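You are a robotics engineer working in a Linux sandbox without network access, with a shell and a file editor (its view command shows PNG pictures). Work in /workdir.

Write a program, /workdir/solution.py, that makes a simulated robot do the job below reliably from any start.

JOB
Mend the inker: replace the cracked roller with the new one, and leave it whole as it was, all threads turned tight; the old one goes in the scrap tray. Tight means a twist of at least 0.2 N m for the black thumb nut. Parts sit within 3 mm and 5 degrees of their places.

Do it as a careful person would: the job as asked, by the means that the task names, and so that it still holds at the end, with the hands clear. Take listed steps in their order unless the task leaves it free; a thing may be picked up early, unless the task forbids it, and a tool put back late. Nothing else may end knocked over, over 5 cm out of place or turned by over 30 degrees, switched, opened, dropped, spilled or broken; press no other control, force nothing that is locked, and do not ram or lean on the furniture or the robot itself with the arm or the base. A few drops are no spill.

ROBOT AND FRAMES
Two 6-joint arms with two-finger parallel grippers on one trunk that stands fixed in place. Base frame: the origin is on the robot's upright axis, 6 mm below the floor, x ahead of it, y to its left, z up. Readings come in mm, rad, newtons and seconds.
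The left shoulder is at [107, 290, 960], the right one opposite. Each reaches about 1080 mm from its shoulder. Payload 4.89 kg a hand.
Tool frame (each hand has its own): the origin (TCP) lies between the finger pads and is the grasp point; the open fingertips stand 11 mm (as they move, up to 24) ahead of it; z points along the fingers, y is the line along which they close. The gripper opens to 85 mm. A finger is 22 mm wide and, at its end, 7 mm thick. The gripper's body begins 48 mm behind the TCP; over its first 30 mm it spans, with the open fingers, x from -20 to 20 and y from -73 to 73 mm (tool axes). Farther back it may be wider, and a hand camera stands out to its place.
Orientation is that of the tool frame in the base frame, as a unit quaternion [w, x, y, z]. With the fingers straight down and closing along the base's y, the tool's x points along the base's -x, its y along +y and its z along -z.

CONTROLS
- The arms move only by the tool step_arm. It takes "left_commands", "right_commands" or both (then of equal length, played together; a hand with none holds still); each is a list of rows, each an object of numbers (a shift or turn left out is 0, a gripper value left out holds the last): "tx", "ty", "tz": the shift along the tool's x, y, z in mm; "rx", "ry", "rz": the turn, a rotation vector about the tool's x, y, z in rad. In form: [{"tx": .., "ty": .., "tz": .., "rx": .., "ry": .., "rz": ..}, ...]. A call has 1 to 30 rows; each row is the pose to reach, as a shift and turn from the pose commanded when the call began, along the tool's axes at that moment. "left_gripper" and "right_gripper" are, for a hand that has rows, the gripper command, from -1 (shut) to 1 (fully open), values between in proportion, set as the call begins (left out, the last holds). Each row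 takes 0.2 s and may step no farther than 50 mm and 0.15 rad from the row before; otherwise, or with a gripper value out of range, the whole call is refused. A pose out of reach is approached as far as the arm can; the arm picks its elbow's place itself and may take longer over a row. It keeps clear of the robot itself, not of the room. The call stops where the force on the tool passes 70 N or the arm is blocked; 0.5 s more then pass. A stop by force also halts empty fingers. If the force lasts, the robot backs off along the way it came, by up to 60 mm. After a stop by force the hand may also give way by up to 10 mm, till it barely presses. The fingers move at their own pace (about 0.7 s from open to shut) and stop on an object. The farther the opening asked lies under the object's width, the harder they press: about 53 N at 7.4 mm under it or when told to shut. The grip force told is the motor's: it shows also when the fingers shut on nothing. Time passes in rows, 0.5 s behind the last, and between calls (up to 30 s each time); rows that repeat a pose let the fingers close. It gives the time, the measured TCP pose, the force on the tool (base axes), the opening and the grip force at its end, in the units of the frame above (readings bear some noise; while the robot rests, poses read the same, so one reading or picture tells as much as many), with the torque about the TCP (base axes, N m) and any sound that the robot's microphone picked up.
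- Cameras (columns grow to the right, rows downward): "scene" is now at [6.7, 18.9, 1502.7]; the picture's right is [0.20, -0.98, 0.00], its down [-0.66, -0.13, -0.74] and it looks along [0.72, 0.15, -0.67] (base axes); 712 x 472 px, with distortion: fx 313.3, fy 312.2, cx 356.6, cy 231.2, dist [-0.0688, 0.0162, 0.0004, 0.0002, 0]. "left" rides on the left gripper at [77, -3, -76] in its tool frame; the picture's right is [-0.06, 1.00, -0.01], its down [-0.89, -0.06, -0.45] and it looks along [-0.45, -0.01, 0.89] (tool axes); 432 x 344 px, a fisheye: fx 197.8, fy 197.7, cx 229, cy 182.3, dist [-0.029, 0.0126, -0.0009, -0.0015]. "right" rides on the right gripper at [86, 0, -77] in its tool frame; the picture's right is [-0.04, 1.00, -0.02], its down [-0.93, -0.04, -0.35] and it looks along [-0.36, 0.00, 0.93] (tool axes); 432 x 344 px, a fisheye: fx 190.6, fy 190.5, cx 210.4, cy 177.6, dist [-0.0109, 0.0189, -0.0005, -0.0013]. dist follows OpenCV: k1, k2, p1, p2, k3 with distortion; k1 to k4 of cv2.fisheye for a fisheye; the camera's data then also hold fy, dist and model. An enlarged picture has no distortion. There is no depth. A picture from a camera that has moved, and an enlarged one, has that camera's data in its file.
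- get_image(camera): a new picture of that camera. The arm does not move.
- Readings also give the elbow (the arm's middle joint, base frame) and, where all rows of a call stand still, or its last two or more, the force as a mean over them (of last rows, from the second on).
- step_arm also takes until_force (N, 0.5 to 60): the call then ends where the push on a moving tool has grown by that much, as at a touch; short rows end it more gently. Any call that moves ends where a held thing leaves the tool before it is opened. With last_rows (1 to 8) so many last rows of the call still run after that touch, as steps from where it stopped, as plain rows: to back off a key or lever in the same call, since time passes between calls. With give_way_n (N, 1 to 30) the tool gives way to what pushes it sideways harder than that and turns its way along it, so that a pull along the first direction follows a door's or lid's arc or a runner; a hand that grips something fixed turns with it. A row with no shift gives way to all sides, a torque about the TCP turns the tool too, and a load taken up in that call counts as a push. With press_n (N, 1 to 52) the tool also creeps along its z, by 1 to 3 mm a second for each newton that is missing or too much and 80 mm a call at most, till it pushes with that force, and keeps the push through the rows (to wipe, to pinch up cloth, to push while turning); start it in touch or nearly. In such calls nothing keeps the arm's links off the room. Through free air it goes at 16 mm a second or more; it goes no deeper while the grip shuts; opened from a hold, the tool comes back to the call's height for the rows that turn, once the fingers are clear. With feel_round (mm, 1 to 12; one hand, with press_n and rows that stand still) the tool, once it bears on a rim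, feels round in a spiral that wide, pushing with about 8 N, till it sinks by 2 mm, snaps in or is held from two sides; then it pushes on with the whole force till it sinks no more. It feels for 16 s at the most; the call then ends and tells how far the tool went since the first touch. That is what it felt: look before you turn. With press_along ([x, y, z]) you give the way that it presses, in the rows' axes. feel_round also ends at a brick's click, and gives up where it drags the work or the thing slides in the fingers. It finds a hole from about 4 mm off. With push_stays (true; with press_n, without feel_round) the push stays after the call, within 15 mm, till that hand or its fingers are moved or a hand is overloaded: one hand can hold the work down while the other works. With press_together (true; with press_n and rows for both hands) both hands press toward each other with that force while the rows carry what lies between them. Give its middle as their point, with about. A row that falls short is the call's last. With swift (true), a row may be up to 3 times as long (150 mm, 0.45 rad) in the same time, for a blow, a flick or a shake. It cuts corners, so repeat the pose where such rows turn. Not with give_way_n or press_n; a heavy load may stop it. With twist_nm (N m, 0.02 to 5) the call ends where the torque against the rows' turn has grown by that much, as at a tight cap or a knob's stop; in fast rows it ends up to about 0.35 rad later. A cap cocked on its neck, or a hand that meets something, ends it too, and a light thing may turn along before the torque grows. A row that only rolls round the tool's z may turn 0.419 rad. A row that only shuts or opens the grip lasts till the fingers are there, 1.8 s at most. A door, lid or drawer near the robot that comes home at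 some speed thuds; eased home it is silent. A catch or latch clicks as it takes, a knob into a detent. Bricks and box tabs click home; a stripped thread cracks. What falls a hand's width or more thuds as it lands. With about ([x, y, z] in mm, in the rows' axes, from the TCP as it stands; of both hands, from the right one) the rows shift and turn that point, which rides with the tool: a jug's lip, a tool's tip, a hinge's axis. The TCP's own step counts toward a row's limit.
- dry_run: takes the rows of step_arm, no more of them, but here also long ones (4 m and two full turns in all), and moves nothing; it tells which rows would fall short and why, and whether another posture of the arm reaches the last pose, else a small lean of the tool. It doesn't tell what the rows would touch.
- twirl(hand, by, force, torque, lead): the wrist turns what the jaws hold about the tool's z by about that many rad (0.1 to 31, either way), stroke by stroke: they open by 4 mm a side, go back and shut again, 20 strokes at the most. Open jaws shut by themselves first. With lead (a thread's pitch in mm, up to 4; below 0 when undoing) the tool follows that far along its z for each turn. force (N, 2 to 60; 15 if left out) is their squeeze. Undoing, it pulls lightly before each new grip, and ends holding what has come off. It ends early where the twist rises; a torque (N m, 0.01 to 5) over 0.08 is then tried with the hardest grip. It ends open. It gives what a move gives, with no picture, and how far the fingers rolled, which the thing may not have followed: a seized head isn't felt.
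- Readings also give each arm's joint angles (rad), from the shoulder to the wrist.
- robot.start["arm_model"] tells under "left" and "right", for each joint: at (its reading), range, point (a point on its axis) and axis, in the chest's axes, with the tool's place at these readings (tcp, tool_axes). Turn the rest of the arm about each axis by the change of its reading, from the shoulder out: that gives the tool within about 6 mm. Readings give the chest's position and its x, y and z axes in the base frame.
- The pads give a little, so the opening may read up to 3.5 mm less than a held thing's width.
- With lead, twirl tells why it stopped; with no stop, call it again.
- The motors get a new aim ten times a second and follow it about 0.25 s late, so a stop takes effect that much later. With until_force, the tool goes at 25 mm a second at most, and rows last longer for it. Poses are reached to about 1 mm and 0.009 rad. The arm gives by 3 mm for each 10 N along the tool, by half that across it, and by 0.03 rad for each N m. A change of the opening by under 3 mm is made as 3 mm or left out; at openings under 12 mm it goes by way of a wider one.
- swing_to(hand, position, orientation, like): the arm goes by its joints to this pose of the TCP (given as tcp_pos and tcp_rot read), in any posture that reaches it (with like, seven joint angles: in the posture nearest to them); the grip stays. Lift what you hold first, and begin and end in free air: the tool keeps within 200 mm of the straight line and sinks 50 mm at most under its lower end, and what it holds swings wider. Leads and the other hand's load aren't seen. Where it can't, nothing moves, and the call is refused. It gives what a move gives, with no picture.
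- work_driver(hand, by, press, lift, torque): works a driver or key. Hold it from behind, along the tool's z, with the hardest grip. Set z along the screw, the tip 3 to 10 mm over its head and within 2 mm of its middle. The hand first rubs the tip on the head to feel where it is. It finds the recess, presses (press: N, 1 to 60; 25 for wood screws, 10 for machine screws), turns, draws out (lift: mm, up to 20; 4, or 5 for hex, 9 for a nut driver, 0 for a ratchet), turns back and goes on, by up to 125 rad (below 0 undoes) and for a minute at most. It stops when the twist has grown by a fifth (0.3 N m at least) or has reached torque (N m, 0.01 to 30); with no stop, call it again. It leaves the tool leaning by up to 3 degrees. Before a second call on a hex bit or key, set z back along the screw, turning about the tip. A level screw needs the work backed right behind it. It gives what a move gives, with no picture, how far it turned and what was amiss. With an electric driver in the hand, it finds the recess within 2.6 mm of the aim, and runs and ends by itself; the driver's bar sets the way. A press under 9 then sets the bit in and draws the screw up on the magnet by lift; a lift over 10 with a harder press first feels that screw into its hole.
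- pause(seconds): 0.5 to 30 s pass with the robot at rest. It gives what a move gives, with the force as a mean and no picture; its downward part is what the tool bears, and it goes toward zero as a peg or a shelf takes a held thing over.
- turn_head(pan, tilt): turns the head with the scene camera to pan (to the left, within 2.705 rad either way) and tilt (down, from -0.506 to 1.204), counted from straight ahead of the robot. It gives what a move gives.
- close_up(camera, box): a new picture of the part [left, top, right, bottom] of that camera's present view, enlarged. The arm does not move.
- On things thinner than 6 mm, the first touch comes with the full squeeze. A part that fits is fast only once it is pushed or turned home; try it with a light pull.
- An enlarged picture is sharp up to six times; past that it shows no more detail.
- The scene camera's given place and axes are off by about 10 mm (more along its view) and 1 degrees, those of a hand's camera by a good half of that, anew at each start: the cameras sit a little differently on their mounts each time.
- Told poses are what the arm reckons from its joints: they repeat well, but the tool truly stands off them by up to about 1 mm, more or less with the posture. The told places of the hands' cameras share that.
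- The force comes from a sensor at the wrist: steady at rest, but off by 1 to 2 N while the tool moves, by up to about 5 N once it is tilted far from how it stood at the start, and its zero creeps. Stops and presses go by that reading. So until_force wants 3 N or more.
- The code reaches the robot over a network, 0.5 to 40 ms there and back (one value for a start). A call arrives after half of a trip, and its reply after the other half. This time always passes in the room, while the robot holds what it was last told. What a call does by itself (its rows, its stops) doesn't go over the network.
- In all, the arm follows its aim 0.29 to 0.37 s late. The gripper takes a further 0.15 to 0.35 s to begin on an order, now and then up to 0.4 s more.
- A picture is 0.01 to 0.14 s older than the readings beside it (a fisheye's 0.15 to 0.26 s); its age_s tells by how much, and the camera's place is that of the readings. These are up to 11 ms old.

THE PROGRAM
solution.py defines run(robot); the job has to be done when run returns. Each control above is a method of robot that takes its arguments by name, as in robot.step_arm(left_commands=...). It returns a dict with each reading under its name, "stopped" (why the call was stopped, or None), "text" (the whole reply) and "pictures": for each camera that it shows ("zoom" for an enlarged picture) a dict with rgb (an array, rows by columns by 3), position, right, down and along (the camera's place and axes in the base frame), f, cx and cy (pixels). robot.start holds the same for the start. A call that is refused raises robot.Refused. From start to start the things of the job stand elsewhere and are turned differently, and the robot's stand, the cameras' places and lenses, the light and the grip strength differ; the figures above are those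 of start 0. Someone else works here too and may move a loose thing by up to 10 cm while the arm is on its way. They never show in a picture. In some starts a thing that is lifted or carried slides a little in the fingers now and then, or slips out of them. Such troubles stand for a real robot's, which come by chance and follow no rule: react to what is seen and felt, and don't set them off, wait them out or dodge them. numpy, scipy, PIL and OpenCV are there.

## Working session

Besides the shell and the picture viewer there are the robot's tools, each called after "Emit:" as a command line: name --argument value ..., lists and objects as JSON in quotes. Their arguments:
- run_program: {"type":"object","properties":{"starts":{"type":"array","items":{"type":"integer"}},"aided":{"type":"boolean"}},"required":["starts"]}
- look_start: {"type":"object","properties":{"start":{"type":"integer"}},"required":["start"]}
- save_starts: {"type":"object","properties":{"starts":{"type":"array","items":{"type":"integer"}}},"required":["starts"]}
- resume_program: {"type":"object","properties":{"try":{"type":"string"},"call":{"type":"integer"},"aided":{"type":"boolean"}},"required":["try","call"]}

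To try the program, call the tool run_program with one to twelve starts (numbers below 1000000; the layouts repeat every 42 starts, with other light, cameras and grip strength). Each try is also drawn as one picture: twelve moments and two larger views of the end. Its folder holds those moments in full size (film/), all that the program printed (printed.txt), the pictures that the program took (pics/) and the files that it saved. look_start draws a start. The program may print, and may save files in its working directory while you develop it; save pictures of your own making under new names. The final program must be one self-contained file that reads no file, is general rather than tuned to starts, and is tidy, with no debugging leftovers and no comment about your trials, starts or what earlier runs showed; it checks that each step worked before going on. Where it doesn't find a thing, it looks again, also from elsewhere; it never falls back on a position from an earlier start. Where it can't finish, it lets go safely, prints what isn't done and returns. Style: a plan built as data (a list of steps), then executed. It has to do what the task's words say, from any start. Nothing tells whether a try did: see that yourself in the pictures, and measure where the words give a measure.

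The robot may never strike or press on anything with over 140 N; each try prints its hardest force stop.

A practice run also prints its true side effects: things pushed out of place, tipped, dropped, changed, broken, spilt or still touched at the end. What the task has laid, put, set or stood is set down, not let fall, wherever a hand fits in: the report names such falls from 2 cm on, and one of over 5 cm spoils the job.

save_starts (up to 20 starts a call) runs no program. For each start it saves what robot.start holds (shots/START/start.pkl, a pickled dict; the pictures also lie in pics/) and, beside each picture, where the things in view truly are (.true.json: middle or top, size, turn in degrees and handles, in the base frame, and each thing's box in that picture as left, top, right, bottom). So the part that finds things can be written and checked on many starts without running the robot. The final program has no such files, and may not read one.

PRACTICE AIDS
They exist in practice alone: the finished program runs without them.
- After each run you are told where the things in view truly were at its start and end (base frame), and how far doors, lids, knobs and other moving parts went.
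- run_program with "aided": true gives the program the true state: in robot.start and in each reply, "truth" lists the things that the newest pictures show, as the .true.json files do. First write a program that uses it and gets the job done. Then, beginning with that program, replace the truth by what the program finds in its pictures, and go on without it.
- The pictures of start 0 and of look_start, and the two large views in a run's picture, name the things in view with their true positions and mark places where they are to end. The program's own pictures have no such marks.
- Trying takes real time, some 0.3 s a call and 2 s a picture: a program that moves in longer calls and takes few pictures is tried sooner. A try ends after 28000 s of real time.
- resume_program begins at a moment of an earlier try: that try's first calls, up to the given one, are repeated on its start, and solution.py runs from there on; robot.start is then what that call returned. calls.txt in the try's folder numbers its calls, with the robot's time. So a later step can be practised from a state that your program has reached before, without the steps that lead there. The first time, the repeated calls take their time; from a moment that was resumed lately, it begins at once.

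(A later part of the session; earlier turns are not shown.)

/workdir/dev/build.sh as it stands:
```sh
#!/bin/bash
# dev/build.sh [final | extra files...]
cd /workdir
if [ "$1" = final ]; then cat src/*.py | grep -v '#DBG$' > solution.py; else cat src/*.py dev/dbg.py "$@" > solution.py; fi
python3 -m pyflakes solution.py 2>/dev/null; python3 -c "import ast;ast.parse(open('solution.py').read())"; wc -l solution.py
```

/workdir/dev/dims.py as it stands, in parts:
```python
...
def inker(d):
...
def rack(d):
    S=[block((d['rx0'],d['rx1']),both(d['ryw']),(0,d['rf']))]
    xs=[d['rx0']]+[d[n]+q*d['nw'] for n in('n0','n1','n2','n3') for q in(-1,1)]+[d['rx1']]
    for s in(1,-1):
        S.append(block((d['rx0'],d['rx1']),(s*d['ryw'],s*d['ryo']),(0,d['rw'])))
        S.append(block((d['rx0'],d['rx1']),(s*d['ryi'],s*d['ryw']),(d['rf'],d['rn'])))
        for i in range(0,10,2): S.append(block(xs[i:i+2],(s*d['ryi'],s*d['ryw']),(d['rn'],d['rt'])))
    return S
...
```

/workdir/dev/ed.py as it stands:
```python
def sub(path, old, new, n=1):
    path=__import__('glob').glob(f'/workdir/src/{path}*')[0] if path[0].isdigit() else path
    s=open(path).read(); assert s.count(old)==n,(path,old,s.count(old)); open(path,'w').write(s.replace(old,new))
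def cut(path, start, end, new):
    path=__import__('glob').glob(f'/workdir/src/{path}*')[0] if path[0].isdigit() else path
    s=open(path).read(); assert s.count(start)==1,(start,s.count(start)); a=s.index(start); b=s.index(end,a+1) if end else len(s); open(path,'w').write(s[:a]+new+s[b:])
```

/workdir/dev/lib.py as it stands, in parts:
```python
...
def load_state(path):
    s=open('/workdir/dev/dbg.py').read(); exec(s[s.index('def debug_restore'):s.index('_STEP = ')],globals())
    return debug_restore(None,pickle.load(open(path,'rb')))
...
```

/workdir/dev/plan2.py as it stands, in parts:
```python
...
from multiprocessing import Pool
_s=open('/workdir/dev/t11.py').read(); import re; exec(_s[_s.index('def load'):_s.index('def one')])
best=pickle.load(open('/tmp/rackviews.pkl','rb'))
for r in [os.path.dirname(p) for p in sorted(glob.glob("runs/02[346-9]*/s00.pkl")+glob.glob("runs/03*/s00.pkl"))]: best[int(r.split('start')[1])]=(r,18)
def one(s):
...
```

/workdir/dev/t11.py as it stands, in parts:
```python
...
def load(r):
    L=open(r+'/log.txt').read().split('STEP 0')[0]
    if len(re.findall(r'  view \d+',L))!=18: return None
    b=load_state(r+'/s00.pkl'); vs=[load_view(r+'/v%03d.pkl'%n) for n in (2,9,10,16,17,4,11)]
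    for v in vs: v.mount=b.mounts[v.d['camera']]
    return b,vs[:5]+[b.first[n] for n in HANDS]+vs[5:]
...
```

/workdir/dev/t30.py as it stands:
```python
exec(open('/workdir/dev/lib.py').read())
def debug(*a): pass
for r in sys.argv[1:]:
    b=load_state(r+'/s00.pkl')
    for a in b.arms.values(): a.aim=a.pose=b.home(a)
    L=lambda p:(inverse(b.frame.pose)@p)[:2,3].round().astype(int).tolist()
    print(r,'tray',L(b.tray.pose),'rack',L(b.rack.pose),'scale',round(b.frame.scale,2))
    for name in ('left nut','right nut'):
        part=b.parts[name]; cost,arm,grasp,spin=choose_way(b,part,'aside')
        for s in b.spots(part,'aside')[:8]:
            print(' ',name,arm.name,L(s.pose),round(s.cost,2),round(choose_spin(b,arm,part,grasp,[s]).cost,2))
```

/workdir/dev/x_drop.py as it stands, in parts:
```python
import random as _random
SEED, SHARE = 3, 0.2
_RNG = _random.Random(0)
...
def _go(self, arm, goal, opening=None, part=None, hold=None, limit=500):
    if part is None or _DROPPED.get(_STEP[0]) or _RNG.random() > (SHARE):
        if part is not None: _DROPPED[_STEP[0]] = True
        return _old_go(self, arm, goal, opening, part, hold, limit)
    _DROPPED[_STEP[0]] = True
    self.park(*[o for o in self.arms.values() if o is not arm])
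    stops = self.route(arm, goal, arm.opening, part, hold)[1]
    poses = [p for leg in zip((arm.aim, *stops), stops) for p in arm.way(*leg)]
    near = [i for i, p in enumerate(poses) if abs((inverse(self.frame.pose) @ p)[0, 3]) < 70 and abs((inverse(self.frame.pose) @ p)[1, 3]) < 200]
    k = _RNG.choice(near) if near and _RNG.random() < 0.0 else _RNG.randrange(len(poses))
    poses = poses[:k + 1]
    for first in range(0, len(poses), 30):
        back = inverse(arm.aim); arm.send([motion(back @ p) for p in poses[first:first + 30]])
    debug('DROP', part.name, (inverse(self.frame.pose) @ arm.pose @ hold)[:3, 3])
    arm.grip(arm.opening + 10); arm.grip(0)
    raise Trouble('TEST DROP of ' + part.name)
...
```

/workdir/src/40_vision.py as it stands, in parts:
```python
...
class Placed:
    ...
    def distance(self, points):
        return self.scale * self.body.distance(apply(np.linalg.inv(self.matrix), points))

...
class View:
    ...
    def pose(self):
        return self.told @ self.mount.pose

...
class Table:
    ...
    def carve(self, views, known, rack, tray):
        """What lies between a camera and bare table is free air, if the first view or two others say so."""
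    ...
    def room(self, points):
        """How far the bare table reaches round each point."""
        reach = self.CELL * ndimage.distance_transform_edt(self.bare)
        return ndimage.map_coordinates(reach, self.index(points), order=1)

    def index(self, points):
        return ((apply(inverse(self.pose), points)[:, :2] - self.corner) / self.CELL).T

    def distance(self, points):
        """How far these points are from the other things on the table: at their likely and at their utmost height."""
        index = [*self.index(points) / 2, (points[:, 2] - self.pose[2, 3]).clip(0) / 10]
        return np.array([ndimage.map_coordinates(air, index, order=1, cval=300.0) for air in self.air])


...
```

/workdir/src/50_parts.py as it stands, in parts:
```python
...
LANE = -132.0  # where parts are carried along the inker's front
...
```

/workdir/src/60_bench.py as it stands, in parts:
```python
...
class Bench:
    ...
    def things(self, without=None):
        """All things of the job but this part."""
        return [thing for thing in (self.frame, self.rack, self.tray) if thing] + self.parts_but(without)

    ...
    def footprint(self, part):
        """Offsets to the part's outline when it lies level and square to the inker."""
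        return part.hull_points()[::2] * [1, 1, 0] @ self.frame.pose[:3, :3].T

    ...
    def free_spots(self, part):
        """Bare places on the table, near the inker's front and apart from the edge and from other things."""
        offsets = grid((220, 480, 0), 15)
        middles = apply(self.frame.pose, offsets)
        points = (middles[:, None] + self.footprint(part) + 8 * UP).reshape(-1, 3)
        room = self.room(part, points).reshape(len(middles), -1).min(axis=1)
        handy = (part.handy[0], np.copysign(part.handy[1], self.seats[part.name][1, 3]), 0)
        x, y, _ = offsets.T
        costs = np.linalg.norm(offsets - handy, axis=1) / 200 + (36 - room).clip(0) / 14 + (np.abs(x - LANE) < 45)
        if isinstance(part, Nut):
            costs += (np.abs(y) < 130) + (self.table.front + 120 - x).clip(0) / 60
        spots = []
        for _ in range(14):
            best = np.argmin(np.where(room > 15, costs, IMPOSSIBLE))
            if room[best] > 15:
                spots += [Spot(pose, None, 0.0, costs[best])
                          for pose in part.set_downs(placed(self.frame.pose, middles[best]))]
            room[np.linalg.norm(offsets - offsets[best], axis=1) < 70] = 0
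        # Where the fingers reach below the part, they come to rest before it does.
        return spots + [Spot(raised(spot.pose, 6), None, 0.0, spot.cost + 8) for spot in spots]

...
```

```bash
cd /workdir && python3 - <<'EOF'
s=open('dev/t30.py').read()
s=s.replace("for r in sys.argv[1:]:\n    b=load_state(r+'/s00.pkl')","_s=open('/workdir/dev/t11.py').read(); import re; exec(_s[_s.index('def load'):_s.index('def one')])\nfor r in sys.argv[1:]:\n    b,views=load(r); b.table.carve(views,b.things(),b.rack,b.tray)").replace("('left nut','right nut')","('right nut',)").replace("[:8]","[:5]").replace("round(s.cost,2),","round(s.cost,2),b.room(part,s.pose[:3,3]+b.footprint(part)).min().round(),")
open('dev/t30.py','w').write(s)
EOF
OMP_NUM_THREADS=1 python3 dev/t30.py runs/024_start{103,105,30,34,76}
```

```text
runs/024_start103 tray [45, 275] rack [-50, -300] scale 1.03
  right nut right [120, -135] 0.92 38.0 2.43
  right nut right [-60, -165] 1.0 22.0 1.88
  right nut right [15, -165] 1.35 22.0 2.69
  right nut right [-60, -450] 1.4 49.0 2.06
  right nut right [210, -135] 1.42 35.0 10000.0
runs/024_start105 tray [30, 296] rack [-50, -301] scale 1.02
  right nut right [-60, -165] 0.93 23.0 1.76
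  right nut right [15, -165] 1.28 23.0 3.07
  right nut right [-60, -450] 1.4 49.0 1.92
  right nut right [-180, -150] 1.44 50.0 1.5
  right nut right [15, -450] 1.45 49.0 2.76
runs/024_start30 tray [24, 309] rack [-50, -300] scale 1.02
  right nut right [-60, -165] 0.94 23.0 1.75
  right nut right [15, -165] 1.29 23.0 2.74
  right nut right [-60, -450] 1.4 50.0 2.13
  right nut right [-180, -150] 1.44 49.0 1.5
  right nut right [15, -435] 1.48 35.0 9.95
runs/024_start34 tray [54, 308] rack [-50, -301] scale 1.08
  right nut right [105, -135] 1.16 32.0 19.48
  right nut right [-120, -150] 1.33 36.0 1.46
  right nut right [-45, -165] 1.5 16.0 3.23
  right nut right [-195, -135] 1.78 41.0 1.83
  right nut right [-75, 195] 1.83 38.0 1.89
runs/024_start76 tray [52, 307] rack [-50, -300] scale 1.07
  right nut right [105, -150] 1.14 32.0 13.59
  right nut right [-120, -150] 1.32 45.0 1.43
  right nut right [-45, -165] 1.49 16.0 3.18
  right nut right [-195, -150] 1.77 41.0 1.88
  right nut right [-75, 195] 1.83 38.0 3.54
```

```bash
cd /workdir && cat > /tmp/e.py <<'EOF'
exec(open('/workdir/dev/ed.py').read())
sub('60','''        costs = np.linalg.norm(offsets - handy, axis=1) / 200 + (36 - room).clip(0) / 14 + (np.abs(x - LANE) < 45)
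        if isinstance(part, Nut):
            costs += (np.abs(y) < 130) + (self.table.front + 120 - x).clip(0) / 60
''','''        costs = np.linalg.norm(offsets - handy, axis=1) / 200 + (36 - room).clip(0) / 16 + 1.3 * (abs(x - LANE) < 45)
        if isinstance(part, Nut):  # it leaves the inker's front to the bridge, and it may roll
            costs += (abs(y) < 130) + (self.table.front + 120 - x).clip(0) / 45
''')
EOF
python3 /tmp/e.py; awk 'length>120 && !/#DBG$/' src/*.py; dev/build.sh;  time V=1 OMP_NUM_THREADS=1 timeout 550 python3 -u dev/plan2.py 101 103 105 34 | cut -c1-200
```

```text
2192 solution.py
101 
left nut 1.0s [[0,89,230],[0,209,230],[0,209,95],[105,165,95],[105,165,46]] l2[105. 165.] 
right nut 1.1s [[0,-89,230],[0,-89,235],[0,-149,235],[0,-149,215],[-60,-165,215],[-60,-165,46]] r2[ -60. -165.] 
bridge 0.2s [[0,0,222],[-110,0,222],[-110,0,70],[-180,0,49]] r0[-180.    0.] 
cream roller 0.6s [[0,0,199],[0,0,215],[-110,0,215],[-110,0,95],[-163,-300,95],[-163,-300,74]] r0 
copper roller 0.9s [[0,1,199],[0,1,215],[-132,1,215],[-132,1,95],[-132,-219,95],[-88,-298,95],[-88,-298,75]] r1 
cracked roller 1.1s [[-6,0,199],[-6,0,235],[-126,70,235],[-126,70,120],[10,305,120],[10,305,94]] l2 
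new roller 0.9s [[-14,-299,75],[-14,-299,120],[-126,-70,120],[-126,-70,235],[-6,0,235],[-6,0,201]] r2 
copper roller 1.0s [[-88,-298,73],[-88,-298,95],[-132,-219,95],[-132,1,95],[-132,1,215],[0,1,215],[0,1,201]] r0 
cream roller 0.4s [[-163,-300,72],[-163,-300,95],[-110,0,95],[-110,0,215],[0,0,215],[0,0,201]] r0 
bridge 0.3s [[-180,0,61],[-110,0,70],[-110,0,224],[0,0,224]] r0 
left nut 0.6s [[105,165,58],[105,165,95],[0,209,95],[0,209,232],[0,89,232]] l1 
right nut 0.6s [[-60,-165,58],[-60,-165,215],[0,-149,215],[0,-149,232],[0,-89,232]] r1
103 
left nut 0.8s [[0,93,238],[-4,150,238],[0,153,215],[-60,180,215],[-60,180,46]] r2[-60. 180.] 
right nut 1.5s [[0,-93,238],[0,-153,238],[0,-153,215],[-60,-165,215],[-60,-165,46]] r3[ -60. -165.] 
bridge 0.2s [[0,0,231],[-110,0,231],[-110,0,70],[-180,0,50]] r0[-180.   -0.] 
cream roller 0.5s [[0,0,206],[0,0,215],[-110,0,215],[-110,0,95],[-168,-300,95],[-168,-300,76]] r0 
copper roller 1.0s [[0,1,207],[0,1,215],[-132,1,215],[-132,1,95],[-132,-219,95],[-89,-299,95],[-89,-299,76]] r1 
cracked roller 2.9s [[-6,0,206],[-6,0,215],[-138,0,215],[-138,0,95],[-138,220,95],[45,275,95],[45,275,94]] l2 
new roller 0.9s [[-8,-300,76],[-8,-300,120],[-126,-70,120],[-126,-70,235],[-6,0,235],[-6,0,208]] r2 
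copper roller 0.9s [[-89,-299,74],[-89,-299,95],[-132,-219,95],[-132,1,95],[-132,1,215],[0,1,215],[0,1,209]] r0 
cream roller 0.4s [[-168,-300,74],[-168,-300,95],[-110,0,95],[-110,0,215],[0,0,215],[0,0,208]] r0 
bridge 0.3s [[-180,0,62],[-110,0,70],[-110,0,233],[0,0,233]] r0 
left nut 0.6s [[-60,180,58],[-60,180,215],[0,153,215],[-4,150,240],[0,93,240]] r2 
right nut 1.2s [[-60,-165,58],[-60,-165,215],[0,-153,215],[0,-153,240],[0,-93,240]] r2
105 
left nut 1.1s [[0,92,236],[0,212,236],[0,212,95],[-75,405,95],[-75,405,46]] l2[-75. 405.] 
right nut 1.6s [[0,-92,236],[0,-152,236],[0,-152,215],[-60,-165,215],[-60,-165,46]] r3[ -60. -165.] 
bridge 0.2s [[0,2,230],[-110,2,230],[-110,2,70],[-180,2,51]] l0[-180.    0.] 
cream roller 0.6s [[-1,0,205],[-1,0,215],[-111,0,215],[-111,0,95],[-167,-300,95],[-167,-300,76]] r0 
copper roller 1.0s [[-1,1,205],[-1,1,215],[-111,1,215],[-111,1,95],[-90,-299,95],[-90,-299,76]] r1 
cracked roller 2.5s [[-6,0,205],[-6,0,255],[-66,190,255],[-66,190,120],[30,296,120],[30,296,94]] R5: l2 
new roller 0.9s [[-13,-300,77],[-13,-300,120],[-126,-70,120],[-126,-70,235],[-6,0,235],[-6,0,207]] r2 
copper roller 1.2s [[-89,-299,74],[-89,-299,95],[-111,1,95],[-111,1,215],[-1,1,215],[-1,1,207]] r1 
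cream roller 0.5s [[-167,-300,74],[-167,-300,95],[-111,0,95],[-111,0,215],[-1,0,215],[-1,0,207]] r0 
bridge 0.4s [[-180,2,63],[-110,2,70],[-110,2,232],[0,2,232]] l0 
left nut 0.6s [[-75,405,58],[-75,405,95],[0,212,95],[0,212,238],[0,92,238]] l1 
right nut 1.0s [[-60,-165,58],[-60,-165,215],[0,-152,215],[0,-152,238],[0,-92,238]] r2
34 
left nut 1.0s [[0,97,246],[0,157,246],[0,157,215],[-75,195,215],[-75,195,46]] l1[-75. 195.] 
right nut 1.6s [[0,-97,246],[0,-217,246],[0,-217,120],[-180,-150,120],[-180,-150,46]] r3[-180. -150.] 
bridge 0.2s [[0,0,239],[-110,0,239],[-110,0,70],[-180,15,50]] r0[-180.   15.] 
cream roller 1.0s [[0,0,214],[0,0,235],[-110,0,235],[-110,0,95],[-173,-301,95],[-173,-301,78]] r0 
copper roller 0.8s [[0,1,214],[0,1,215],[-110,1,215],[-110,1,95],[-92,-300,95],[-92,-300,78]] r1 
cracked roller 3.3s [[-7,0,213],[-7,0,215],[-139,0,215],[-139,0,95],[-139,300,95],[54,308,95]] l2 
new roller 2.0s [[-9,-300,78],[-9,-300,180],[-127,-70,180],[-127,-70,255],[-7,0,255],[-7,0,215]] R6: r3 
copper roller 0.8s [[-92,-300,76],[-92,-300,95],[-110,1,95],[-110,1,216],[0,1,216]] r1 
cream roller 0.7s [[-173,-301,76],[-173,-301,95],[-110,0,95],[-110,0,235],[0,0,235],[0,0,216]] r0 
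bridge 0.3s [[-180,15,62],[-110,0,70],[-110,0,241],[0,0,241]] r0 
left nut 0.8s [[-75,195,58],[-75,195,215],[0,157,215],[0,157,248],[0,97,248]] l1 
right nut 0.8s [[-180,-150,58],[-180,-150,95],[0,-217,95],[0,-217,248],[0,-97,248]] r1
real	0m46.556s
user	1m24.301s
sys	0m2.933s
```

```bash
cd /workdir && cat > /tmp/e.py <<'EOF'
exec(open('/workdir/dev/ed.py').read())
sub('60','''        costs = np.linalg.norm(offsets - handy, axis=1) / 200 + (36 - room).clip(0) / 16 + 1.3 * (abs(x - LANE) < 45)
''','''        traffic = (abs(x - LANE) < 45) * np.where(self.rack.distance(middles) < 300, 1.3, 0.5)
        costs = np.linalg.norm(offsets - handy, axis=1) / 200 + x.clip(0) / 100 + (36 - room).clip(0) / 16 + traffic
''')
EOF
python3 /tmp/e.py; awk 'length>120 && !/#DBG$/' src/*.py; dev/build.sh;  time OMP_NUM_THREADS=1 timeout 550 python3 -u dev/plan2.py 101 103 105 34 76 137 | cut -c1-200
```

```text
2193 solution.py
101 l2[-120.  225.] r2[ -60. -165.] r0[-180.    0.] r0 r1 l2 r2 r0 r0 r0 l1 r1
103 r2[-60. 180.] r3[ -60. -165.] r0[-180.   -0.] r0 r1 l2 r2 r0 r0 r0 r2 r2
105 l2[-105.  180.] r3[ -60. -165.] l0[-180.    0.] r0 r1 l2 r2 r1 r0 l0 l1 r2
34 l1[-75. 195.] r3[-180. -150.] r0[-180.   15.] r0 r1 l2 R6: r3 r1 r0 r0 l1 r1
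76 l2[-60. 345.] r3[-180. -150.] r0[-180.   15.] r0 r1 R8: l2 r2 r0 r0 r0 l1 r1
137 r3[-105.  165.] r2[ -60. -165.] r0[-180.   -0.] r0 r1 l2 r2 r1 r0 r0 r2 r1
real	1m6.205s
user	2m5.028s
sys	0m4.379s
```

Emit:
run_program --starts '[142,143,144,145,146,147,160,162,167,179,157,158]' --aided true

```text
start 142: the program ran to its end; ended at 929 s after 430 calls; force stops 0; side effects: none; picture: runs/031_start142/film.png
truly, at the start (base frame, mm): cream rider roller middle [786.0, 34.0, 870.0], turned -88.0 degrees; copper roller middle [786.0, 34.0, 840.0], turned -88.0 degrees; new roller middle [782.0, -267.0, 766.0], turned -88.0 degrees; aluminium bridge middle [786.0, 34.0, 888.0], turned -88.0 degrees; black thumb nut middle [783.0, 119.0, 905.0], turned -88.0 degrees; black thumb nut middle [789.0, -51.0, 905.0], turned -88.0 degrees; cracked roller middle [786.0, 34.0, 802.0], turned -88.0 degrees; scrap tray inside top [820.0, 354.0, 736.0], turned -76.0 degrees; scrap tray middle [820.0, 354.0, 752.0], turned -76.0 degrees
truly, at the end (base frame, mm): cream rider roller middle [785.0, 33.0, 870.0], turned -88.0 degrees; copper roller middle [786.0, 33.0, 840.0], turned -88.0 degrees; new roller middle [786.0, 34.0, 802.0], turned -88.0 degrees; aluminium bridge middle [786.0, 34.0, 888.0], turned -88.0 degrees; black thumb nut middle [783.0, 119.0, 905.0], turned -147.0 degrees; black thumb nut middle [789.0, -51.0, 905.0], turned 159.0 degrees; cracked roller middle [822.0, 357.0, 757.0], turned -75.0 degrees; scrap tray inside top [820.0, 354.0, 736.0], turned -76.0 degrees
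The inker is mended.

start 143: the program ran to its end; ended at 1396 s after 620 calls; force stops 0; side effects: none; picture: runs/031_start143/film.png
truly, at the start (base frame, mm): cream rider roller middle [769.0, -11.0, 882.0], turned -91.0 degrees; copper roller middle [769.0, -11.0, 851.0], turned -91.0 degrees; new roller middle [749.0, -311.0, 773.0], turned -91.0 degrees; aluminium bridge middle [769.0, -11.0, 901.0], turned -91.0 degrees; black thumb nut middle [770.0, 78.0, 919.0], turned -91.0 degrees; black thumb nut middle [767.0, -100.0, 919.0], turned -91.0 degrees; cracked roller middle [769.0, -11.0, 811.0], turned -91.0 degrees; scrap tray inside top [786.0, 296.0, 741.0], turned -97.0 degrees
truly, at the end (base frame, mm): cream rider roller middle [768.0, -10.0, 882.0], turned -91.0 degrees; copper roller middle [769.0, -11.0, 850.0], turned -91.0 degrees; new roller middle [768.0, -10.0, 811.0], turned -91.0 degrees; aluminium bridge middle [769.0, -11.0, 901.0], turned -91.0 degrees; black thumb nut middle [770.0, 78.0, 919.0], turned -167.0 degrees; black thumb nut middle [767.0, -100.0, 919.0], turned 58.0 degrees; cracked roller middle [785.0, 298.0, 763.0], turned -98.0 degrees; scrap tray inside top [786.0, 296.0, 741.0], turned -97.0 degrees
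Mishap: the right arm stopped in row 20 (right hand): the held thing left the tool; the commanded pose is now the measured one.
Mishap: the fingers missed the left nut.
The inker is mended.

start 144: the program ran to its end; ended at 1196 s after 561 calls; force stops 0; side effects: none; picture: runs/031_start144/film.png
truly, at the start (base frame, mm): cream rider roller middle [805.0, -106.0, 876.0], turned -97.0 degrees; copper roller middle [805.0, -106.0, 846.0], turned -97.0 degrees; new roller middle [756.0, -402.0, 771.0], turned -97.0 degrees; aluminium bridge middle [805.0, -106.0, 894.0], turned -97.0 degrees; black thumb nut middle [816.0, -21.0, 911.0], turned -97.0 degrees; black thumb nut middle [794.0, -190.0, 911.0], turned -97.0 degrees; cracked roller middle [805.0, -106.0, 808.0], turned -97.0 degrees; scrap tray inside top [864.0, 190.0, 741.0], turned -79.0 degrees; leather ink dabber middle [689.0, -247.0, 787.0], turned 15.0 degrees
truly, at the end (base frame, mm): cream rider roller middle [806.0, -105.0, 876.0], turned -97.0 degrees; copper roller middle [804.0, -105.0, 846.0], turned -97.0 degrees; new roller middle [805.0, -106.0, 808.0], turned -97.0 degrees; aluminium bridge middle [805.0, -106.0, 894.0], turned -98.0 degrees; black thumb nut middle [816.0, -21.0, 911.0], turned -12.0 degrees; black thumb nut middle [794.0, -190.0, 911.0], turned -110.0 degrees; cracked roller middle [863.0, 189.0, 762.0], turned -79.0 degrees; scrap tray inside top [864.0, 190.0, 741.0], turned -79.0 degrees
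The inker is mended.

start 145: the program ran to its end; ended at 1143 s after 565 calls; force stops 0; side effects: none; picture: runs/031_start145/film.png
truly, at the start (base frame, mm): cream rider roller middle [804.0, -156.0, 891.0], turned -99.0 degrees; copper roller middle [804.0, -156.0, 857.0], turned -99.0 degrees; new roller middle [747.0, -451.0, 776.0], turned -99.0 degrees; aluminium bridge middle [804.0, -156.0, 910.0], turned -99.0 degrees; black thumb nut middle [819.0, -65.0, 929.0], turned -99.0 degrees; black thumb nut middle [789.0, -248.0, 929.0], turned -99.0 degrees; cracked roller middle [804.0, -156.0, 816.0], turned -99.0 degrees; scrap tray inside top [891.0, 108.0, 744.0], turned -88.0 degrees
truly, at the end (base frame, mm): cream rider roller middle [805.0, -156.0, 890.0], turned -99.0 degrees; copper roller middle [803.0, -156.0, 857.0], turned -99.0 degrees; new roller middle [804.0, -156.0, 816.0], turned -99.0 degrees; aluminium bridge middle [804.0, -157.0, 910.0], turned -99.0 degrees; black thumb nut middle [819.0, -65.0, 929.0], turned 28.0 degrees; black thumb nut middle [789.0, -248.0, 929.0], turned -119.0 degrees; cracked roller middle [892.0, 107.0, 766.0], turned -88.0 degrees; scrap tray inside top [891.0, 108.0, 744.0], turned -88.0 degrees
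Mishap: the right nut does not go down.
Mishap: the right arm stopped in row 9 (right hand): the held thing left the tool; the commanded pose is now the measured one.
Mishap: the right arm stopped in row 5 (right hand): the held thing left the tool; the commanded pose is now the measured one.
Mishap: the fingers missed the right nut.
The inker is mended.

start 146: the program ran to its end; ended at 1284 s after 588 calls; force stops 0; side effects: none; picture: runs/031_start146/film.png
truly, at the start (base frame, mm): cream rider roller middle [793.0, 50.0, 893.0], turned -91.0 degrees; copper roller middle [793.0, 50.0, 862.0], turned -91.0 degrees; new roller middle [779.0, -250.0, 785.0], turned -91.0 degrees; aluminium bridge middle [793.0, 50.0, 912.0], turned -91.0 degrees; black thumb nut middle [794.0, 139.0, 930.0], turned -91.0 degrees; black thumb nut middle [791.0, -39.0, 930.0], turned -91.0 degrees; cracked roller middle [793.0, 50.0, 823.0], turned -91.0 degrees; scrap tray inside top [842.0, 358.0, 753.0], turned -108.0 degrees
truly, at the end (base frame, mm): cream rider roller middle [793.0, 50.0, 893.0], turned -91.0 degrees; copper roller middle [793.0, 50.0, 862.0], turned -91.0 degrees; new roller middle [792.0, 50.0, 822.0], turned -91.0 degrees; aluminium bridge middle [792.0, 50.0, 912.0], turned -91.0 degrees; black thumb nut middle [794.0, 139.0, 930.0], turned 4.0 degrees; black thumb nut middle [791.0, -39.0, 930.0], turned -4.0 degrees; cracked roller middle [842.0, 357.0, 775.0], turned -108.0 degrees; scrap tray inside top [842.0, 358.0, 753.0], turned -108.0 degrees; spray bottle middle [722.0, -522.0, 884.0], turned -102.0 degrees
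Mishap: the right arm stopped in row 10 (right hand): the held thing left the tool; the commanded pose is now the measured one.
Mishap: the right arm stopped in row 7 (right hand): the held thing left the tool; the commanded pose is now the measured one.
The inker is mended.

start 147: the program ran to its end; ended at 1010 s after 476 calls; force stops 0; side effects: none; picture: runs/031_start147/film.png
truly, at the start (base frame, mm): cream rider roller middle [809.0, -4.0, 897.0], turned -87.0 degrees; copper roller middle [809.0, -4.0, 864.0], turned -87.0 degrees; new roller middle [812.0, -304.0, 784.0], turned -87.0 degrees; aluminium bridge middle [809.0, -4.0, 917.0], turned -87.0 degrees; black thumb nut middle [804.0, 88.0, 935.0], turned -87.0 degrees; black thumb nut middle [814.0, -96.0, 935.0], turned -87.0 degrees; cracked roller middle [809.0, -4.0, 823.0], turned -87.0 degrees; scrap tray inside top [824.0, 294.0, 751.0], turned -95.0 degrees
truly, at the end (base frame, mm): cream rider roller middle [810.0, -3.0, 897.0], turned -87.0 degrees; copper roller middle [809.0, -3.0, 864.0], turned -87.0 degrees; new roller middle [808.0, -3.0, 823.0], turned -87.0 degrees; aluminium bridge middle [809.0, -4.0, 917.0], turned -87.0 degrees; black thumb nut middle [804.0, 88.0, 935.0], turned 30.0 degrees; black thumb nut middle [814.0, -96.0, 935.0], turned -21.0 degrees; cracked roller middle [826.0, 292.0, 774.0], turned -94.0 degrees; scrap tray inside top [824.0, 294.0, 751.0], turned -95.0 degrees
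The inker is mended.

start 160: the program ran to its end; ended at 1012 s after 474 calls; force stops 0; side effects: none; picture: runs/031_start160/film.png
truly, at the start (base frame, mm): cream rider roller middle [805.0, -100.0, 888.0], turned -92.0 degrees; copper roller middle [805.0, -100.0, 853.0], turned -92.0 degrees; new roller middle [789.0, -400.0, 769.0], turned -92.0 degrees; aluminium bridge middle [805.0, -100.0, 909.0], turned -92.0 degrees; black thumb nut middle [808.0, -4.0, 928.0], turned -92.0 degrees; black thumb nut middle [802.0, -197.0, 928.0], turned -92.0 degrees; cracked roller middle [805.0, -100.0, 810.0], turned -92.0 degrees; scrap tray inside top [866.0, 205.0, 735.0], turned -97.0 degrees; leather ink dabber middle [653.0, -383.0, 789.0], turned 97.0 degrees
truly, at the end (base frame, mm): cream rider roller middle [805.0, -100.0, 887.0], turned -92.0 degrees; copper roller middle [806.0, -100.0, 853.0], turned -92.0 degrees; new roller middle [804.0, -99.0, 810.0], turned -92.0 degrees; aluminium bridge middle [805.0, -100.0, 909.0], turned -92.0 degrees; black thumb nut middle [808.0, -4.0, 928.0], turned 16.0 degrees; black thumb nut middle [802.0, -197.0, 928.0], turned 9.0 degrees; cracked roller middle [873.0, 206.0, 758.0], turned -98.0 degrees; scrap tray inside top [866.0, 205.0, 735.0], turned -97.0 degrees
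The inker is mended.

start 162: the program ran to its end; ended at 1442 s after 682 calls; force stops 0; side effects: none; picture: runs/031_start162/film.png
truly, at the start (base frame, mm): cream rider roller middle [829.0, -83.0, 881.0], turned -103.0 degrees; copper roller middle [829.0, -83.0, 849.0], turned -103.0 degrees; new roller middle [754.0, -373.0, 773.0], turned -103.0 degrees; aluminium bridge middle [829.0, -83.0, 899.0], turned -103.0 degrees; black thumb nut middle [848.0, 3.0, 916.0], turned -103.0 degrees; black thumb nut middle [810.0, -168.0, 916.0], turned -103.0 degrees; cracked roller middle [829.0, -83.0, 811.0], turned -103.0 degrees; scrap tray inside top [927.0, 189.0, 742.0], turned -97.0 degrees; spray bottle middle [678.0, -34.0, 873.0], turned 15.0 degrees
truly, at the end (base frame, mm): cream rider roller middle [829.0, -82.0, 880.0], turned -102.0 degrees; copper roller middle [829.0, -82.0, 849.0], turned -102.0 degrees; new roller middle [830.0, -83.0, 810.0], turned -103.0 degrees; aluminium bridge middle [829.0, -83.0, 899.0], turned -103.0 degrees; black thumb nut middle [848.0, 3.0, 916.0], turned -108.0 degrees; black thumb nut middle [810.0, -168.0, 916.0], turned 15.0 degrees; cracked roller middle [930.0, 190.0, 764.0], turned -97.0 degrees; scrap tray inside top [927.0, 189.0, 742.0], turned -97.0 degrees; steel pile corner middle [723.0, -628.0, 873.0], turned 166.0 degrees
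The inker is mended.

start 167: the program ran to its end; ended at 1107 s after 501 calls; force stops 0; side effects: none; picture: runs/031_start167/film.png
truly, at the start (base frame, mm): cream rider roller middle [819.0, 0.0, 887.0], turned -94.0 degrees; copper roller middle [819.0, 0.0, 857.0], turned -94.0 degrees; new roller middle [789.0, -298.0, 782.0], turned -94.0 degrees; aluminium bridge middle [819.0, 0.0, 905.0], turned -94.0 degrees; black thumb nut middle [824.0, 85.0, 922.0], turned -94.0 degrees; black thumb nut middle [813.0, -85.0, 922.0], turned -94.0 degrees; cracked roller middle [819.0, 0.0, 819.0], turned -94.0 degrees; scrap tray inside top [860.0, 318.0, 752.0], turned -99.0 degrees; vacuum flask middle [643.0, 327.0, 881.0], turned -6.0 degrees; scrap tray middle [860.0, 318.0, 768.0], turned -99.0 degrees
truly, at the end (base frame, mm): cream rider roller middle [819.0, 1.0, 887.0], turned -94.0 degrees; copper roller middle [819.0, 0.0, 857.0], turned -94.0 degrees; new roller middle [818.0, 1.0, 819.0], turned -94.0 degrees; aluminium bridge middle [819.0, 0.0, 905.0], turned -94.0 degrees; black thumb nut middle [824.0, 85.0, 922.0], turned 125.0 degrees; black thumb nut middle [813.0, -85.0, 922.0], turned 42.0 degrees; cracked roller middle [860.0, 315.0, 773.0], turned -99.0 degrees; scrap tray inside top [860.0, 318.0, 752.0], turned -99.0 degrees; vacuum flask middle [643.0, 327.0, 881.0], turned -6.0 degrees
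Mishap: the right arm stopped in row 16 (right hand): the held thing left the tool; the commanded pose is now the measured one.
Mishap: the right arm stopped in row 5 (right hand): the held thing left the tool; the commanded pose is now the measured one.
The inker is mended.

start 179: the program ran to its end; ended at 969 s after 492 calls; force stops 0; side effects: none; picture: runs/031_start179/film.png
truly, at the start (base frame, mm): cream rider roller middle [805.0, -168.0, 887.0], turned -102.0 degrees; copper roller middle [805.0, -168.0, 855.0], turned -102.0 degrees; new roller middle [729.0, -458.0, 776.0], turned -102.0 degrees; aluminium bridge middle [805.0, -168.0, 906.0], turned -102.0 degrees; black thumb nut middle [824.0, -80.0, 924.0], turned -102.0 degrees; black thumb nut middle [787.0, -256.0, 924.0], turned -102.0 degrees; cracked roller middle [805.0, -168.0, 815.0], turned -102.0 degrees; scrap tray inside top [886.0, 124.0, 745.0], turned -99.0 degrees
truly, at the end (base frame, mm): cream rider roller middle [806.0, -167.0, 887.0], turned -102.0 degrees; copper roller middle [805.0, -167.0, 855.0], turned -102.0 degrees; new roller middle [805.0, -167.0, 815.0], turned -102.0 degrees; aluminium bridge middle [805.0, -167.0, 906.0], turned -102.0 degrees; black thumb nut middle [824.0, -80.0, 924.0], turned -76.0 degrees; black thumb nut middle [787.0, -256.0, 924.0], turned 151.0 degrees; cracked roller middle [889.0, 124.0, 767.0], turned -99.0 degrees; scrap tray inside top [886.0, 124.0, 745.0], turned -99.0 degrees
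The inker is mended.

start 157: the program ran to its end; ended at 992 s after 467 calls; force stops 0; side effects: none; picture: runs/031_start157/film.png
truly, at the start (base frame, mm): cream rider roller middle [856.0, 158.0, 897.0], turned -84.0 degrees; copper roller middle [855.0, 158.0, 864.0], turned -84.0 degrees; new roller middle [872.0, -142.0, 784.0], turned -84.0 degrees; aluminium bridge middle [856.0, 158.0, 917.0], turned -84.0 degrees; black thumb nut middle [847.0, 249.0, 935.0], turned -84.0 degrees; black thumb nut middle [865.0, 67.0, 935.0], turned -84.0 degrees; cracked roller middle [855.0, 158.0, 824.0], turned -84.0 degrees; scrap tray inside top [860.0, 485.0, 752.0], turned -67.0 degrees
truly, at the end (base frame, mm): cream rider roller middle [857.0, 157.0, 897.0], turned -85.0 degrees; copper roller middle [855.0, 158.0, 864.0], turned -84.0 degrees; new roller middle [857.0, 158.0, 824.0], turned -85.0 degrees; aluminium bridge middle [856.0, 158.0, 917.0], turned -85.0 degrees; black thumb nut middle [847.0, 249.0, 935.0], turned -157.0 degrees; black thumb nut middle [865.0, 67.0, 935.0], turned -155.0 degrees; cracked roller middle [860.0, 486.0, 774.0], turned -66.0 degrees; scrap tray inside top [860.0, 485.0, 752.0], turned -67.0 degrees
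The inker is mended.

start 158: the program ran to its end; ended at 946 s after 456 calls; force stops 0; side effects: none; picture: runs/031_start158/film.png
truly, at the start (base frame, mm): cream rider roller middle [800.0, 29.0, 882.0], turned -89.0 degrees; copper roller middle [800.0, 29.0, 849.0], turned -89.0 degrees; new roller middle [791.0, -271.0, 769.0], turned -89.0 degrees; aluminium bridge middle [800.0, 29.0, 902.0], turned -89.0 degrees; black thumb nut middle [799.0, 121.0, 920.0], turned -89.0 degrees; black thumb nut middle [801.0, -62.0, 920.0], turned -89.0 degrees; cracked roller middle [800.0, 29.0, 809.0], turned -89.0 degrees; scrap tray inside top [850.0, 329.0, 737.0], turned -97.0 degrees; spray bottle middle [653.0, 240.0, 868.0], turned -172.0 degrees
truly, at the end (base frame, mm): cream rider roller middle [800.0, 30.0, 882.0], turned -89.0 degrees; copper roller middle [801.0, 29.0, 849.0], turned -89.0 degrees; new roller middle [799.0, 29.0, 809.0], turned -89.0 degrees; aluminium bridge middle [800.0, 30.0, 902.0], turned -89.0 degrees; black thumb nut middle [799.0, 121.0, 920.0], turned 81.0 degrees; black thumb nut middle [801.0, -62.0, 920.0], turned 99.0 degrees; cracked roller middle [853.0, 333.0, 759.0], turned -97.0 degrees; scrap tray inside top [850.0, 329.0, 737.0], turned -97.0 degrees
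The inker is mended.
```

```bash
cd /workdir && cp -r src src_bak31 && cat dev/ev.sh; W=210 dev/ev.sh runs/031_start145 "MISHAP.*does not go down" 22 14 2>&1 | head -50; python3 dev/drops.py | grep 031_ | cut -c1-130
```

```text
#!/bin/bash
# ev.sh run pattern before after [nth] : events without calls
grep -v '^  view\|^  route\|^  line up' runs/$1/log.txt | grep -v "${SKIP:-^    #.* $}" | grep -m${5:-1} -B$3 -A$4 "$2" | tail -n $(($3+$4+1)) | sed -e 's/  */ /g' -e 's/array//g' | cut -c1-${W:-190}
grep: runs/runs/031_start145/log.txt: No such file or directory
bridge inker NAT  031_start167 [-178.   -0.   57.] [-178.    2.   13.] yaw -4.0 tilt 0
copper roller aside NAT  031_start145 [  1.   2. 187.] [  1.  -0. 119.] yaw -9.0 tilt 30
copper roller inker NAT  031_start146 [-113.    1.  210.] [-90.  -4.  16.] yaw 2.0 tilt 24
copper roller inker NAT  031_start167 [-64.   0. 215.] [-71.  10.  17.] yaw -5.0 tilt 3
cream roller inker NAT  031_start143 [-28.   0. 215.] [-177.    5.   14.] yaw 3.0 tilt 174
nut inker NAT  031_start145 [-61. 181.  58.] [-68. 197.  16.] yaw -78.0 tilt 90
nut inker NAT  031_start146 [ -60. -166.  123.] [  -3. -191.    9.] yaw 75.0 tilt 180
```

```bash
cd /workdir && SKIP=XXXX W=200 dev/ev.sh 031_start145 "MISHAP.*does not go down" 9 14; echo ======; W=200 dev/ev.sh 031_start145 "MISHAP.*missed" 8 1;  SKIP=XXXX W=200 dev/ev.sh 031_start145 "MISHAP.*missed" 3 0; echo =====;  W=200 dev/ev.sh 031_start143 "MISHAP.*missed" 8 6; SKIP=XXXX W=200 dev/ev.sh 031_start143 "MISHAP.*missed" 8 0
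```

```text
 pull 2.6000000000000227 [-0.6 0.2 -0.5]
 #141 285.2 r 4 {'until_force': 25} [ 788.9 -247.9 976.1] err [-0.12 0.14 -0.37] 0.0 F [-1.9 0.6 -0.7] M [-0.09 -0.28 0. ] w 28.0 29.5 
 #142 292.7 r 26 {} [ 717.6 -309.3 896.6] err [-0.38 0.44 -0.31] 0.005 F [-0.6 0.5 -0.4] M [-0.07 -0.09 0.01] w 28.0 29.5 
 #143 298.0 r 5 {'until_force': 8} [ 717.8 -309.3 784.7] err [-0.18 0.44 0.27] 0.005 F [-0.1 -0.2 0.2] M [ 0.02 -0.01 0. ] w 28.0 30.1 
 in hand right nut 0.74 [ 0.82 0.28 0.86 -0.15 0.36 0. ] [ 717.31 -308.5 767.52] truth [718.0, -309.0, 767.0] yaw 207.0 tilt 0
 #146 300.5 r 3 {} [ 717.7 -310.2 771.2] err [-0.78 0.39 0.64] 0.005 F [-0.2 0.8 2.1] M [-0.16 -0.02 0.01] w 28.0 30.2 
 #147 301.5 r 11 {'until_force': 5} [ 717.8 -310. 771.2] err [-0.68 0.59 0.64] 0.005 F [-0.7 1.3 1.5] M [-0.15 -0.06 0.01] w 28.0 30.1 stopped in row 3 (right hand): TOUCH; the commanded pose now lies
 lowered True [-0.68 0.59 7.64]
 #148 302.4 r 1 {'until_force': 25} [ 717.6 -310. 775.9] err [-0.88 0.59 0.34] 0.005 F [-0.8 0.4 -0.4] M [-0.07 -0.11 0. ] w 28.0 29.8 
MISHAP 148 the right nut does not go down
 #150 304.8 r 3 {} [ 717.7 -310.1 784.2] err [-0.62 0.57 0.64] 0.004 F [-0.5 0.6 -0.4] M [-0.11 -0.08 -0.02] w 28.0 29.7 
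 in hand right nut 0.65 [ 0.59 -0.11 -6.89 0.03 0.44 -0. ] [ 717.43 -308.66 759.93] truth [718.0, -309.0, 760.0] yaw 196.0 tilt 0
 #153 307.3 r 2 {} [ 717.6 -311.1 791.1] err [-0.61 0.34 0.67] 0.004 F [-0.3 0.7 -0.8] M [-0.11 -0.05 -0.02] w 28.0 30.2 
 in hand right nut 0.69 [ 0.35 0.09 -0.43 0.03 -0.18 0. ] [ 717.37 -309.07 766.61] truth [718.0, -310.0, 767.0] yaw 196.0 tilt 0
 #156 309.8 r 3 {} [ 717.7 -311.1 778.2] err [-0.59 0.62 0.33] 0.004 F [-0.3 0.9 0.6] M [-0.12 -0.04 0. ] w 28.0 29.6 
 #157 312.1 r 11 {'until_force': 5} [ 717.9 -311.3 771.1] err [-0.39 0.42 -0. ] 0.004 F [-0.4 0.3 0.7] M [-0.04 -0.08 0.01] w 28.0 30.1 stopped in row 9 (right hand): TOUCH; the commanded pose now lie
 lowered True [-0.39 0.42 0.23]
 #158 313.3 r 1 {'gripper': 0.04} [ 717.9 -311.3 771.1] err [-0.39 0.42 -0. ] 0.004 F [-0.4 0.5 0.3] M [-0.08 -0.07 0.02] w 44.4 0.1 
 #159 315.1 r 6 {} [ 717.7 -311.2 822.8] err [-0.62 0.74 -0.34] 0.004 F [-0.8 0.1 -0.6] M [-0.02 -0.11 -0.02] w 44.4 0.1 
 confirm right nut 0.66 [-0.45 0.31 0.35 0. 0. 0.54] [ 717.59 -309.36 746.73] truth [718.0, -310.0, 747.0] yaw 196.0 tilt 0
STEP 2 bridge aside calls 161 wall 255 cpu 16
 choice 0.23 ('right', ([-0. , -0. , 13.93, 0. , -0. , 1.57]), ([0., 0., 0.]))
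 #162 320.4 r 14 {'gripper': -0.05} [ 803.6 -155.9 978.8] err [-0.33 0.74 -0.38] 0.005 F [-1. 0.5 0.8] M [-0.09 -0.15 0.01] w 40.4 0.1 
 confirm bridge 0.92 [-0.68 0.57 0.88 0.09 -0. 0.01] [ 803.35 -155.97 915.85] truth [804.0, -156.0, 910.0] yaw -9.0 tilt 0
======
 in hand left nut 0.7 [-0.19 0.26 0.39 -0.25 0.55 -0. ] [818.32 -64.83 967.54] truth [818.0, -65.0, 968.0] yaw -29.0 tilt 0
 holder 0.71 [ 0.24 0.34 0.12 0. 0. -0.03]
 lowered True [-0.28 0.17 5.94]
 twist 31 [ 0. 0.03 0.02 0.01 -0.01 0.09 0.29 0.25 0.35 0.4 ]
 confirm left nut 0.7 [-0.39 -1. -0.06 0. 0. 0.54] [818.81 -65.38 928.35] truth [819.0, -65.0, 929.0] yaw 118.0 tilt 0
STEP 11 right nut inker calls 461 wall 726 cpu 62
 choice 1.7 ('right', ([-0. , 0. , 18.05, 0. , -0. , 0. ]), ([ 0., 0., -70.]))
 confirm right nut 0.71 [ 0.76 -1.14 0.31 0. 0. 0.1 ] [ 718.17 -310.61 747.05] truth [718.0, -310.0, 747.0] yaw 196.0 tilt 0
MISHAP 467 the fingers missed the right nut
 patches scene [(([ 665., -245.]), 1725.0), (([ 712., -451.]), 2050.0), (([981., 81.]), 450.0), (([976., 137.]), 100.0)] truth [671.0, -247.0, 747.0] yaw 194.0 tilt 0
 confirm right nut 0.71 [ 0.76 -1.14 0.31 0. 0. 0.1 ] [ 718.17 -310.61 747.05] truth [718.0, -310.0, 747.0] yaw 196.0 tilt 0
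 #466 962.2 r 10 {'until_force': 6} [ 717.8 -311.1 765.7] err [-0.36 -0.8 1.78] 0.006 F [-1.6 0.4 0.9] M [-0.08 -0.21 0.01] w 44.8 0.0 
 #467 963.6 r 1 {'gripper': -1.0} [ 717.8 -311.1 765.7] err [-0.36 -0.8 1.78] 0.005 F [-1. 0.5 1. ] M [-0.1 -0.15 0. ] w 0.0 23.9 
MISHAP 467 the fingers missed the right nut
=====
 confirm bridge 0.93 [-0.42 -0.35 -0.08 -0.09 0.02 -0. ] [559.21 -11.27 752.22] truth [559.0, -11.0, 747.0] yaw 9.0 tilt 0
 in hand bridge 0.89 [-0.12 0.25 -0.43 -0.45 -0.01 0.09] [768.93 -10.83 946.68] truth [769.0, -11.0, 942.0] yaw -1.0 tilt 0
 holder 0.81 [-0.34 -0.2 -0.04 0. 0. 0.07]
 lowered True [ 0.21 0.51 -0.24]
 confirm bridge 0.84 [ 0.19 -0.43 0.38 0.04 -0.01 0.17] [768.86 -11.68 906.39] truth [769.0, -11.0, 901.0] yaw -1.0 tilt 0
STEP 10 left nut inker calls 458 wall 781 cpu 97
 choice 0.89 ('left', ([-0. , 0. , 18.49, 0. , -0. , 0. ]), ([ 0., 0., -10.]))
 confirm left nut 0.61 [ 0.61 -0.68 -0.09 0. 0. -0.18] [654.28 215.13 744.4 ] truth [654.0, 215.0, 745.0] yaw -66.0 tilt 0
MISHAP 464 the fingers missed the left nut
 patches scene [(([599., 225.]), 1425.0), (([858., 295.]), 1750.0), (([787., 401.]), 250.0), (([ 713., -313.]), 1600.0)] truth [603.0, 228.0, 745.0] yaw -66.0 tilt 0
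 examine [598.73 224.92 741.13] 0.82 [602.44 228.57 747.97] [ 2.5 -0.16 38.78]
 weigh 0.0 0.71 121 0.0 [602.54 227.93 745.36] [0.01 0.01 1. ]
 weigh 0.0 0.71 122 0.4 [602.6 228.07 745.3 ] [0. 0. 1.]
 weigh 0.65 0.37 40 3.4 [603.38 226.6 744.39] [-0.31 0.51 0.8 ]
 weigh 1.57 0.19 6 1.6 [597.48 229.22 748.61] [-0.91 0.42 0. ]
 confirm bridge 0.84 [ 0.19 -0.43 0.38 0.04 -0.01 0.17] [768.86 -11.68 906.39] truth [769.0, -11.0, 901.0] yaw -1.0 tilt 0
STEP 10 left nut inker calls 458 wall 781 cpu 97
 choice 0.89 ('left', ([-0. , 0. , 18.49, 0. , -0. , 0. ]), ([ 0., 0., -10.]))
 #459 1064.3 l 18 {'gripper': 0.01} [654.5 216.6 892.9] err [ 0.81 0.78 -0.37] 0.003 F [ 0.2 0.5 -0.4] M [-0.1 0.01 -0.01] w 42.5 0.1 
 #460 1068.2 l 4 {'until_force': 8, 'gripper': 0.01} [654.5 216.6 814.6] err [0.81 0.78 0.19] 0.003 F [ 0.1 0.1 -0.1] M [-0.04 0.01 0.02] w 42.5 0.1 
 confirm left nut 0.61 [ 0.61 -0.68 -0.09 0. 0. -0.18] [654.28 215.13 744.4 ] truth [654.0, 215.0, 745.0] yaw -66.0 tilt 0
 #463 1072.5 l 10 {'until_force': 6} [654.3 214.7 762.3] err [ 0.59 0.12 -0.45] 0.002 F [ 0.2 0.3 -0.2] M [-0.04 0.01 0.01] w 42.5 0.1 
 #464 1074.0 l 1 {'gripper': -1.0} [654.3 214.7 762.3] err [ 0.59 0.12 -0.45] 0.002 F [-0.1 0.5 -0.1] M [-0.06 -0.04 0.02] w 0.0 40.5 
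MISHAP 464 the fingers missed the left nut
```

```bash
cd /workdir && sed -i 's/SEED, SHARE = 3, 0.2/SEED, SHARE = 4, 0.25/; s/arm.way(\*leg)\]/arm.way(*leg, 14)]/' dev/x_drop.py && dev/build.sh dev/x_drop.py
```

```text
2222 solution.py
```

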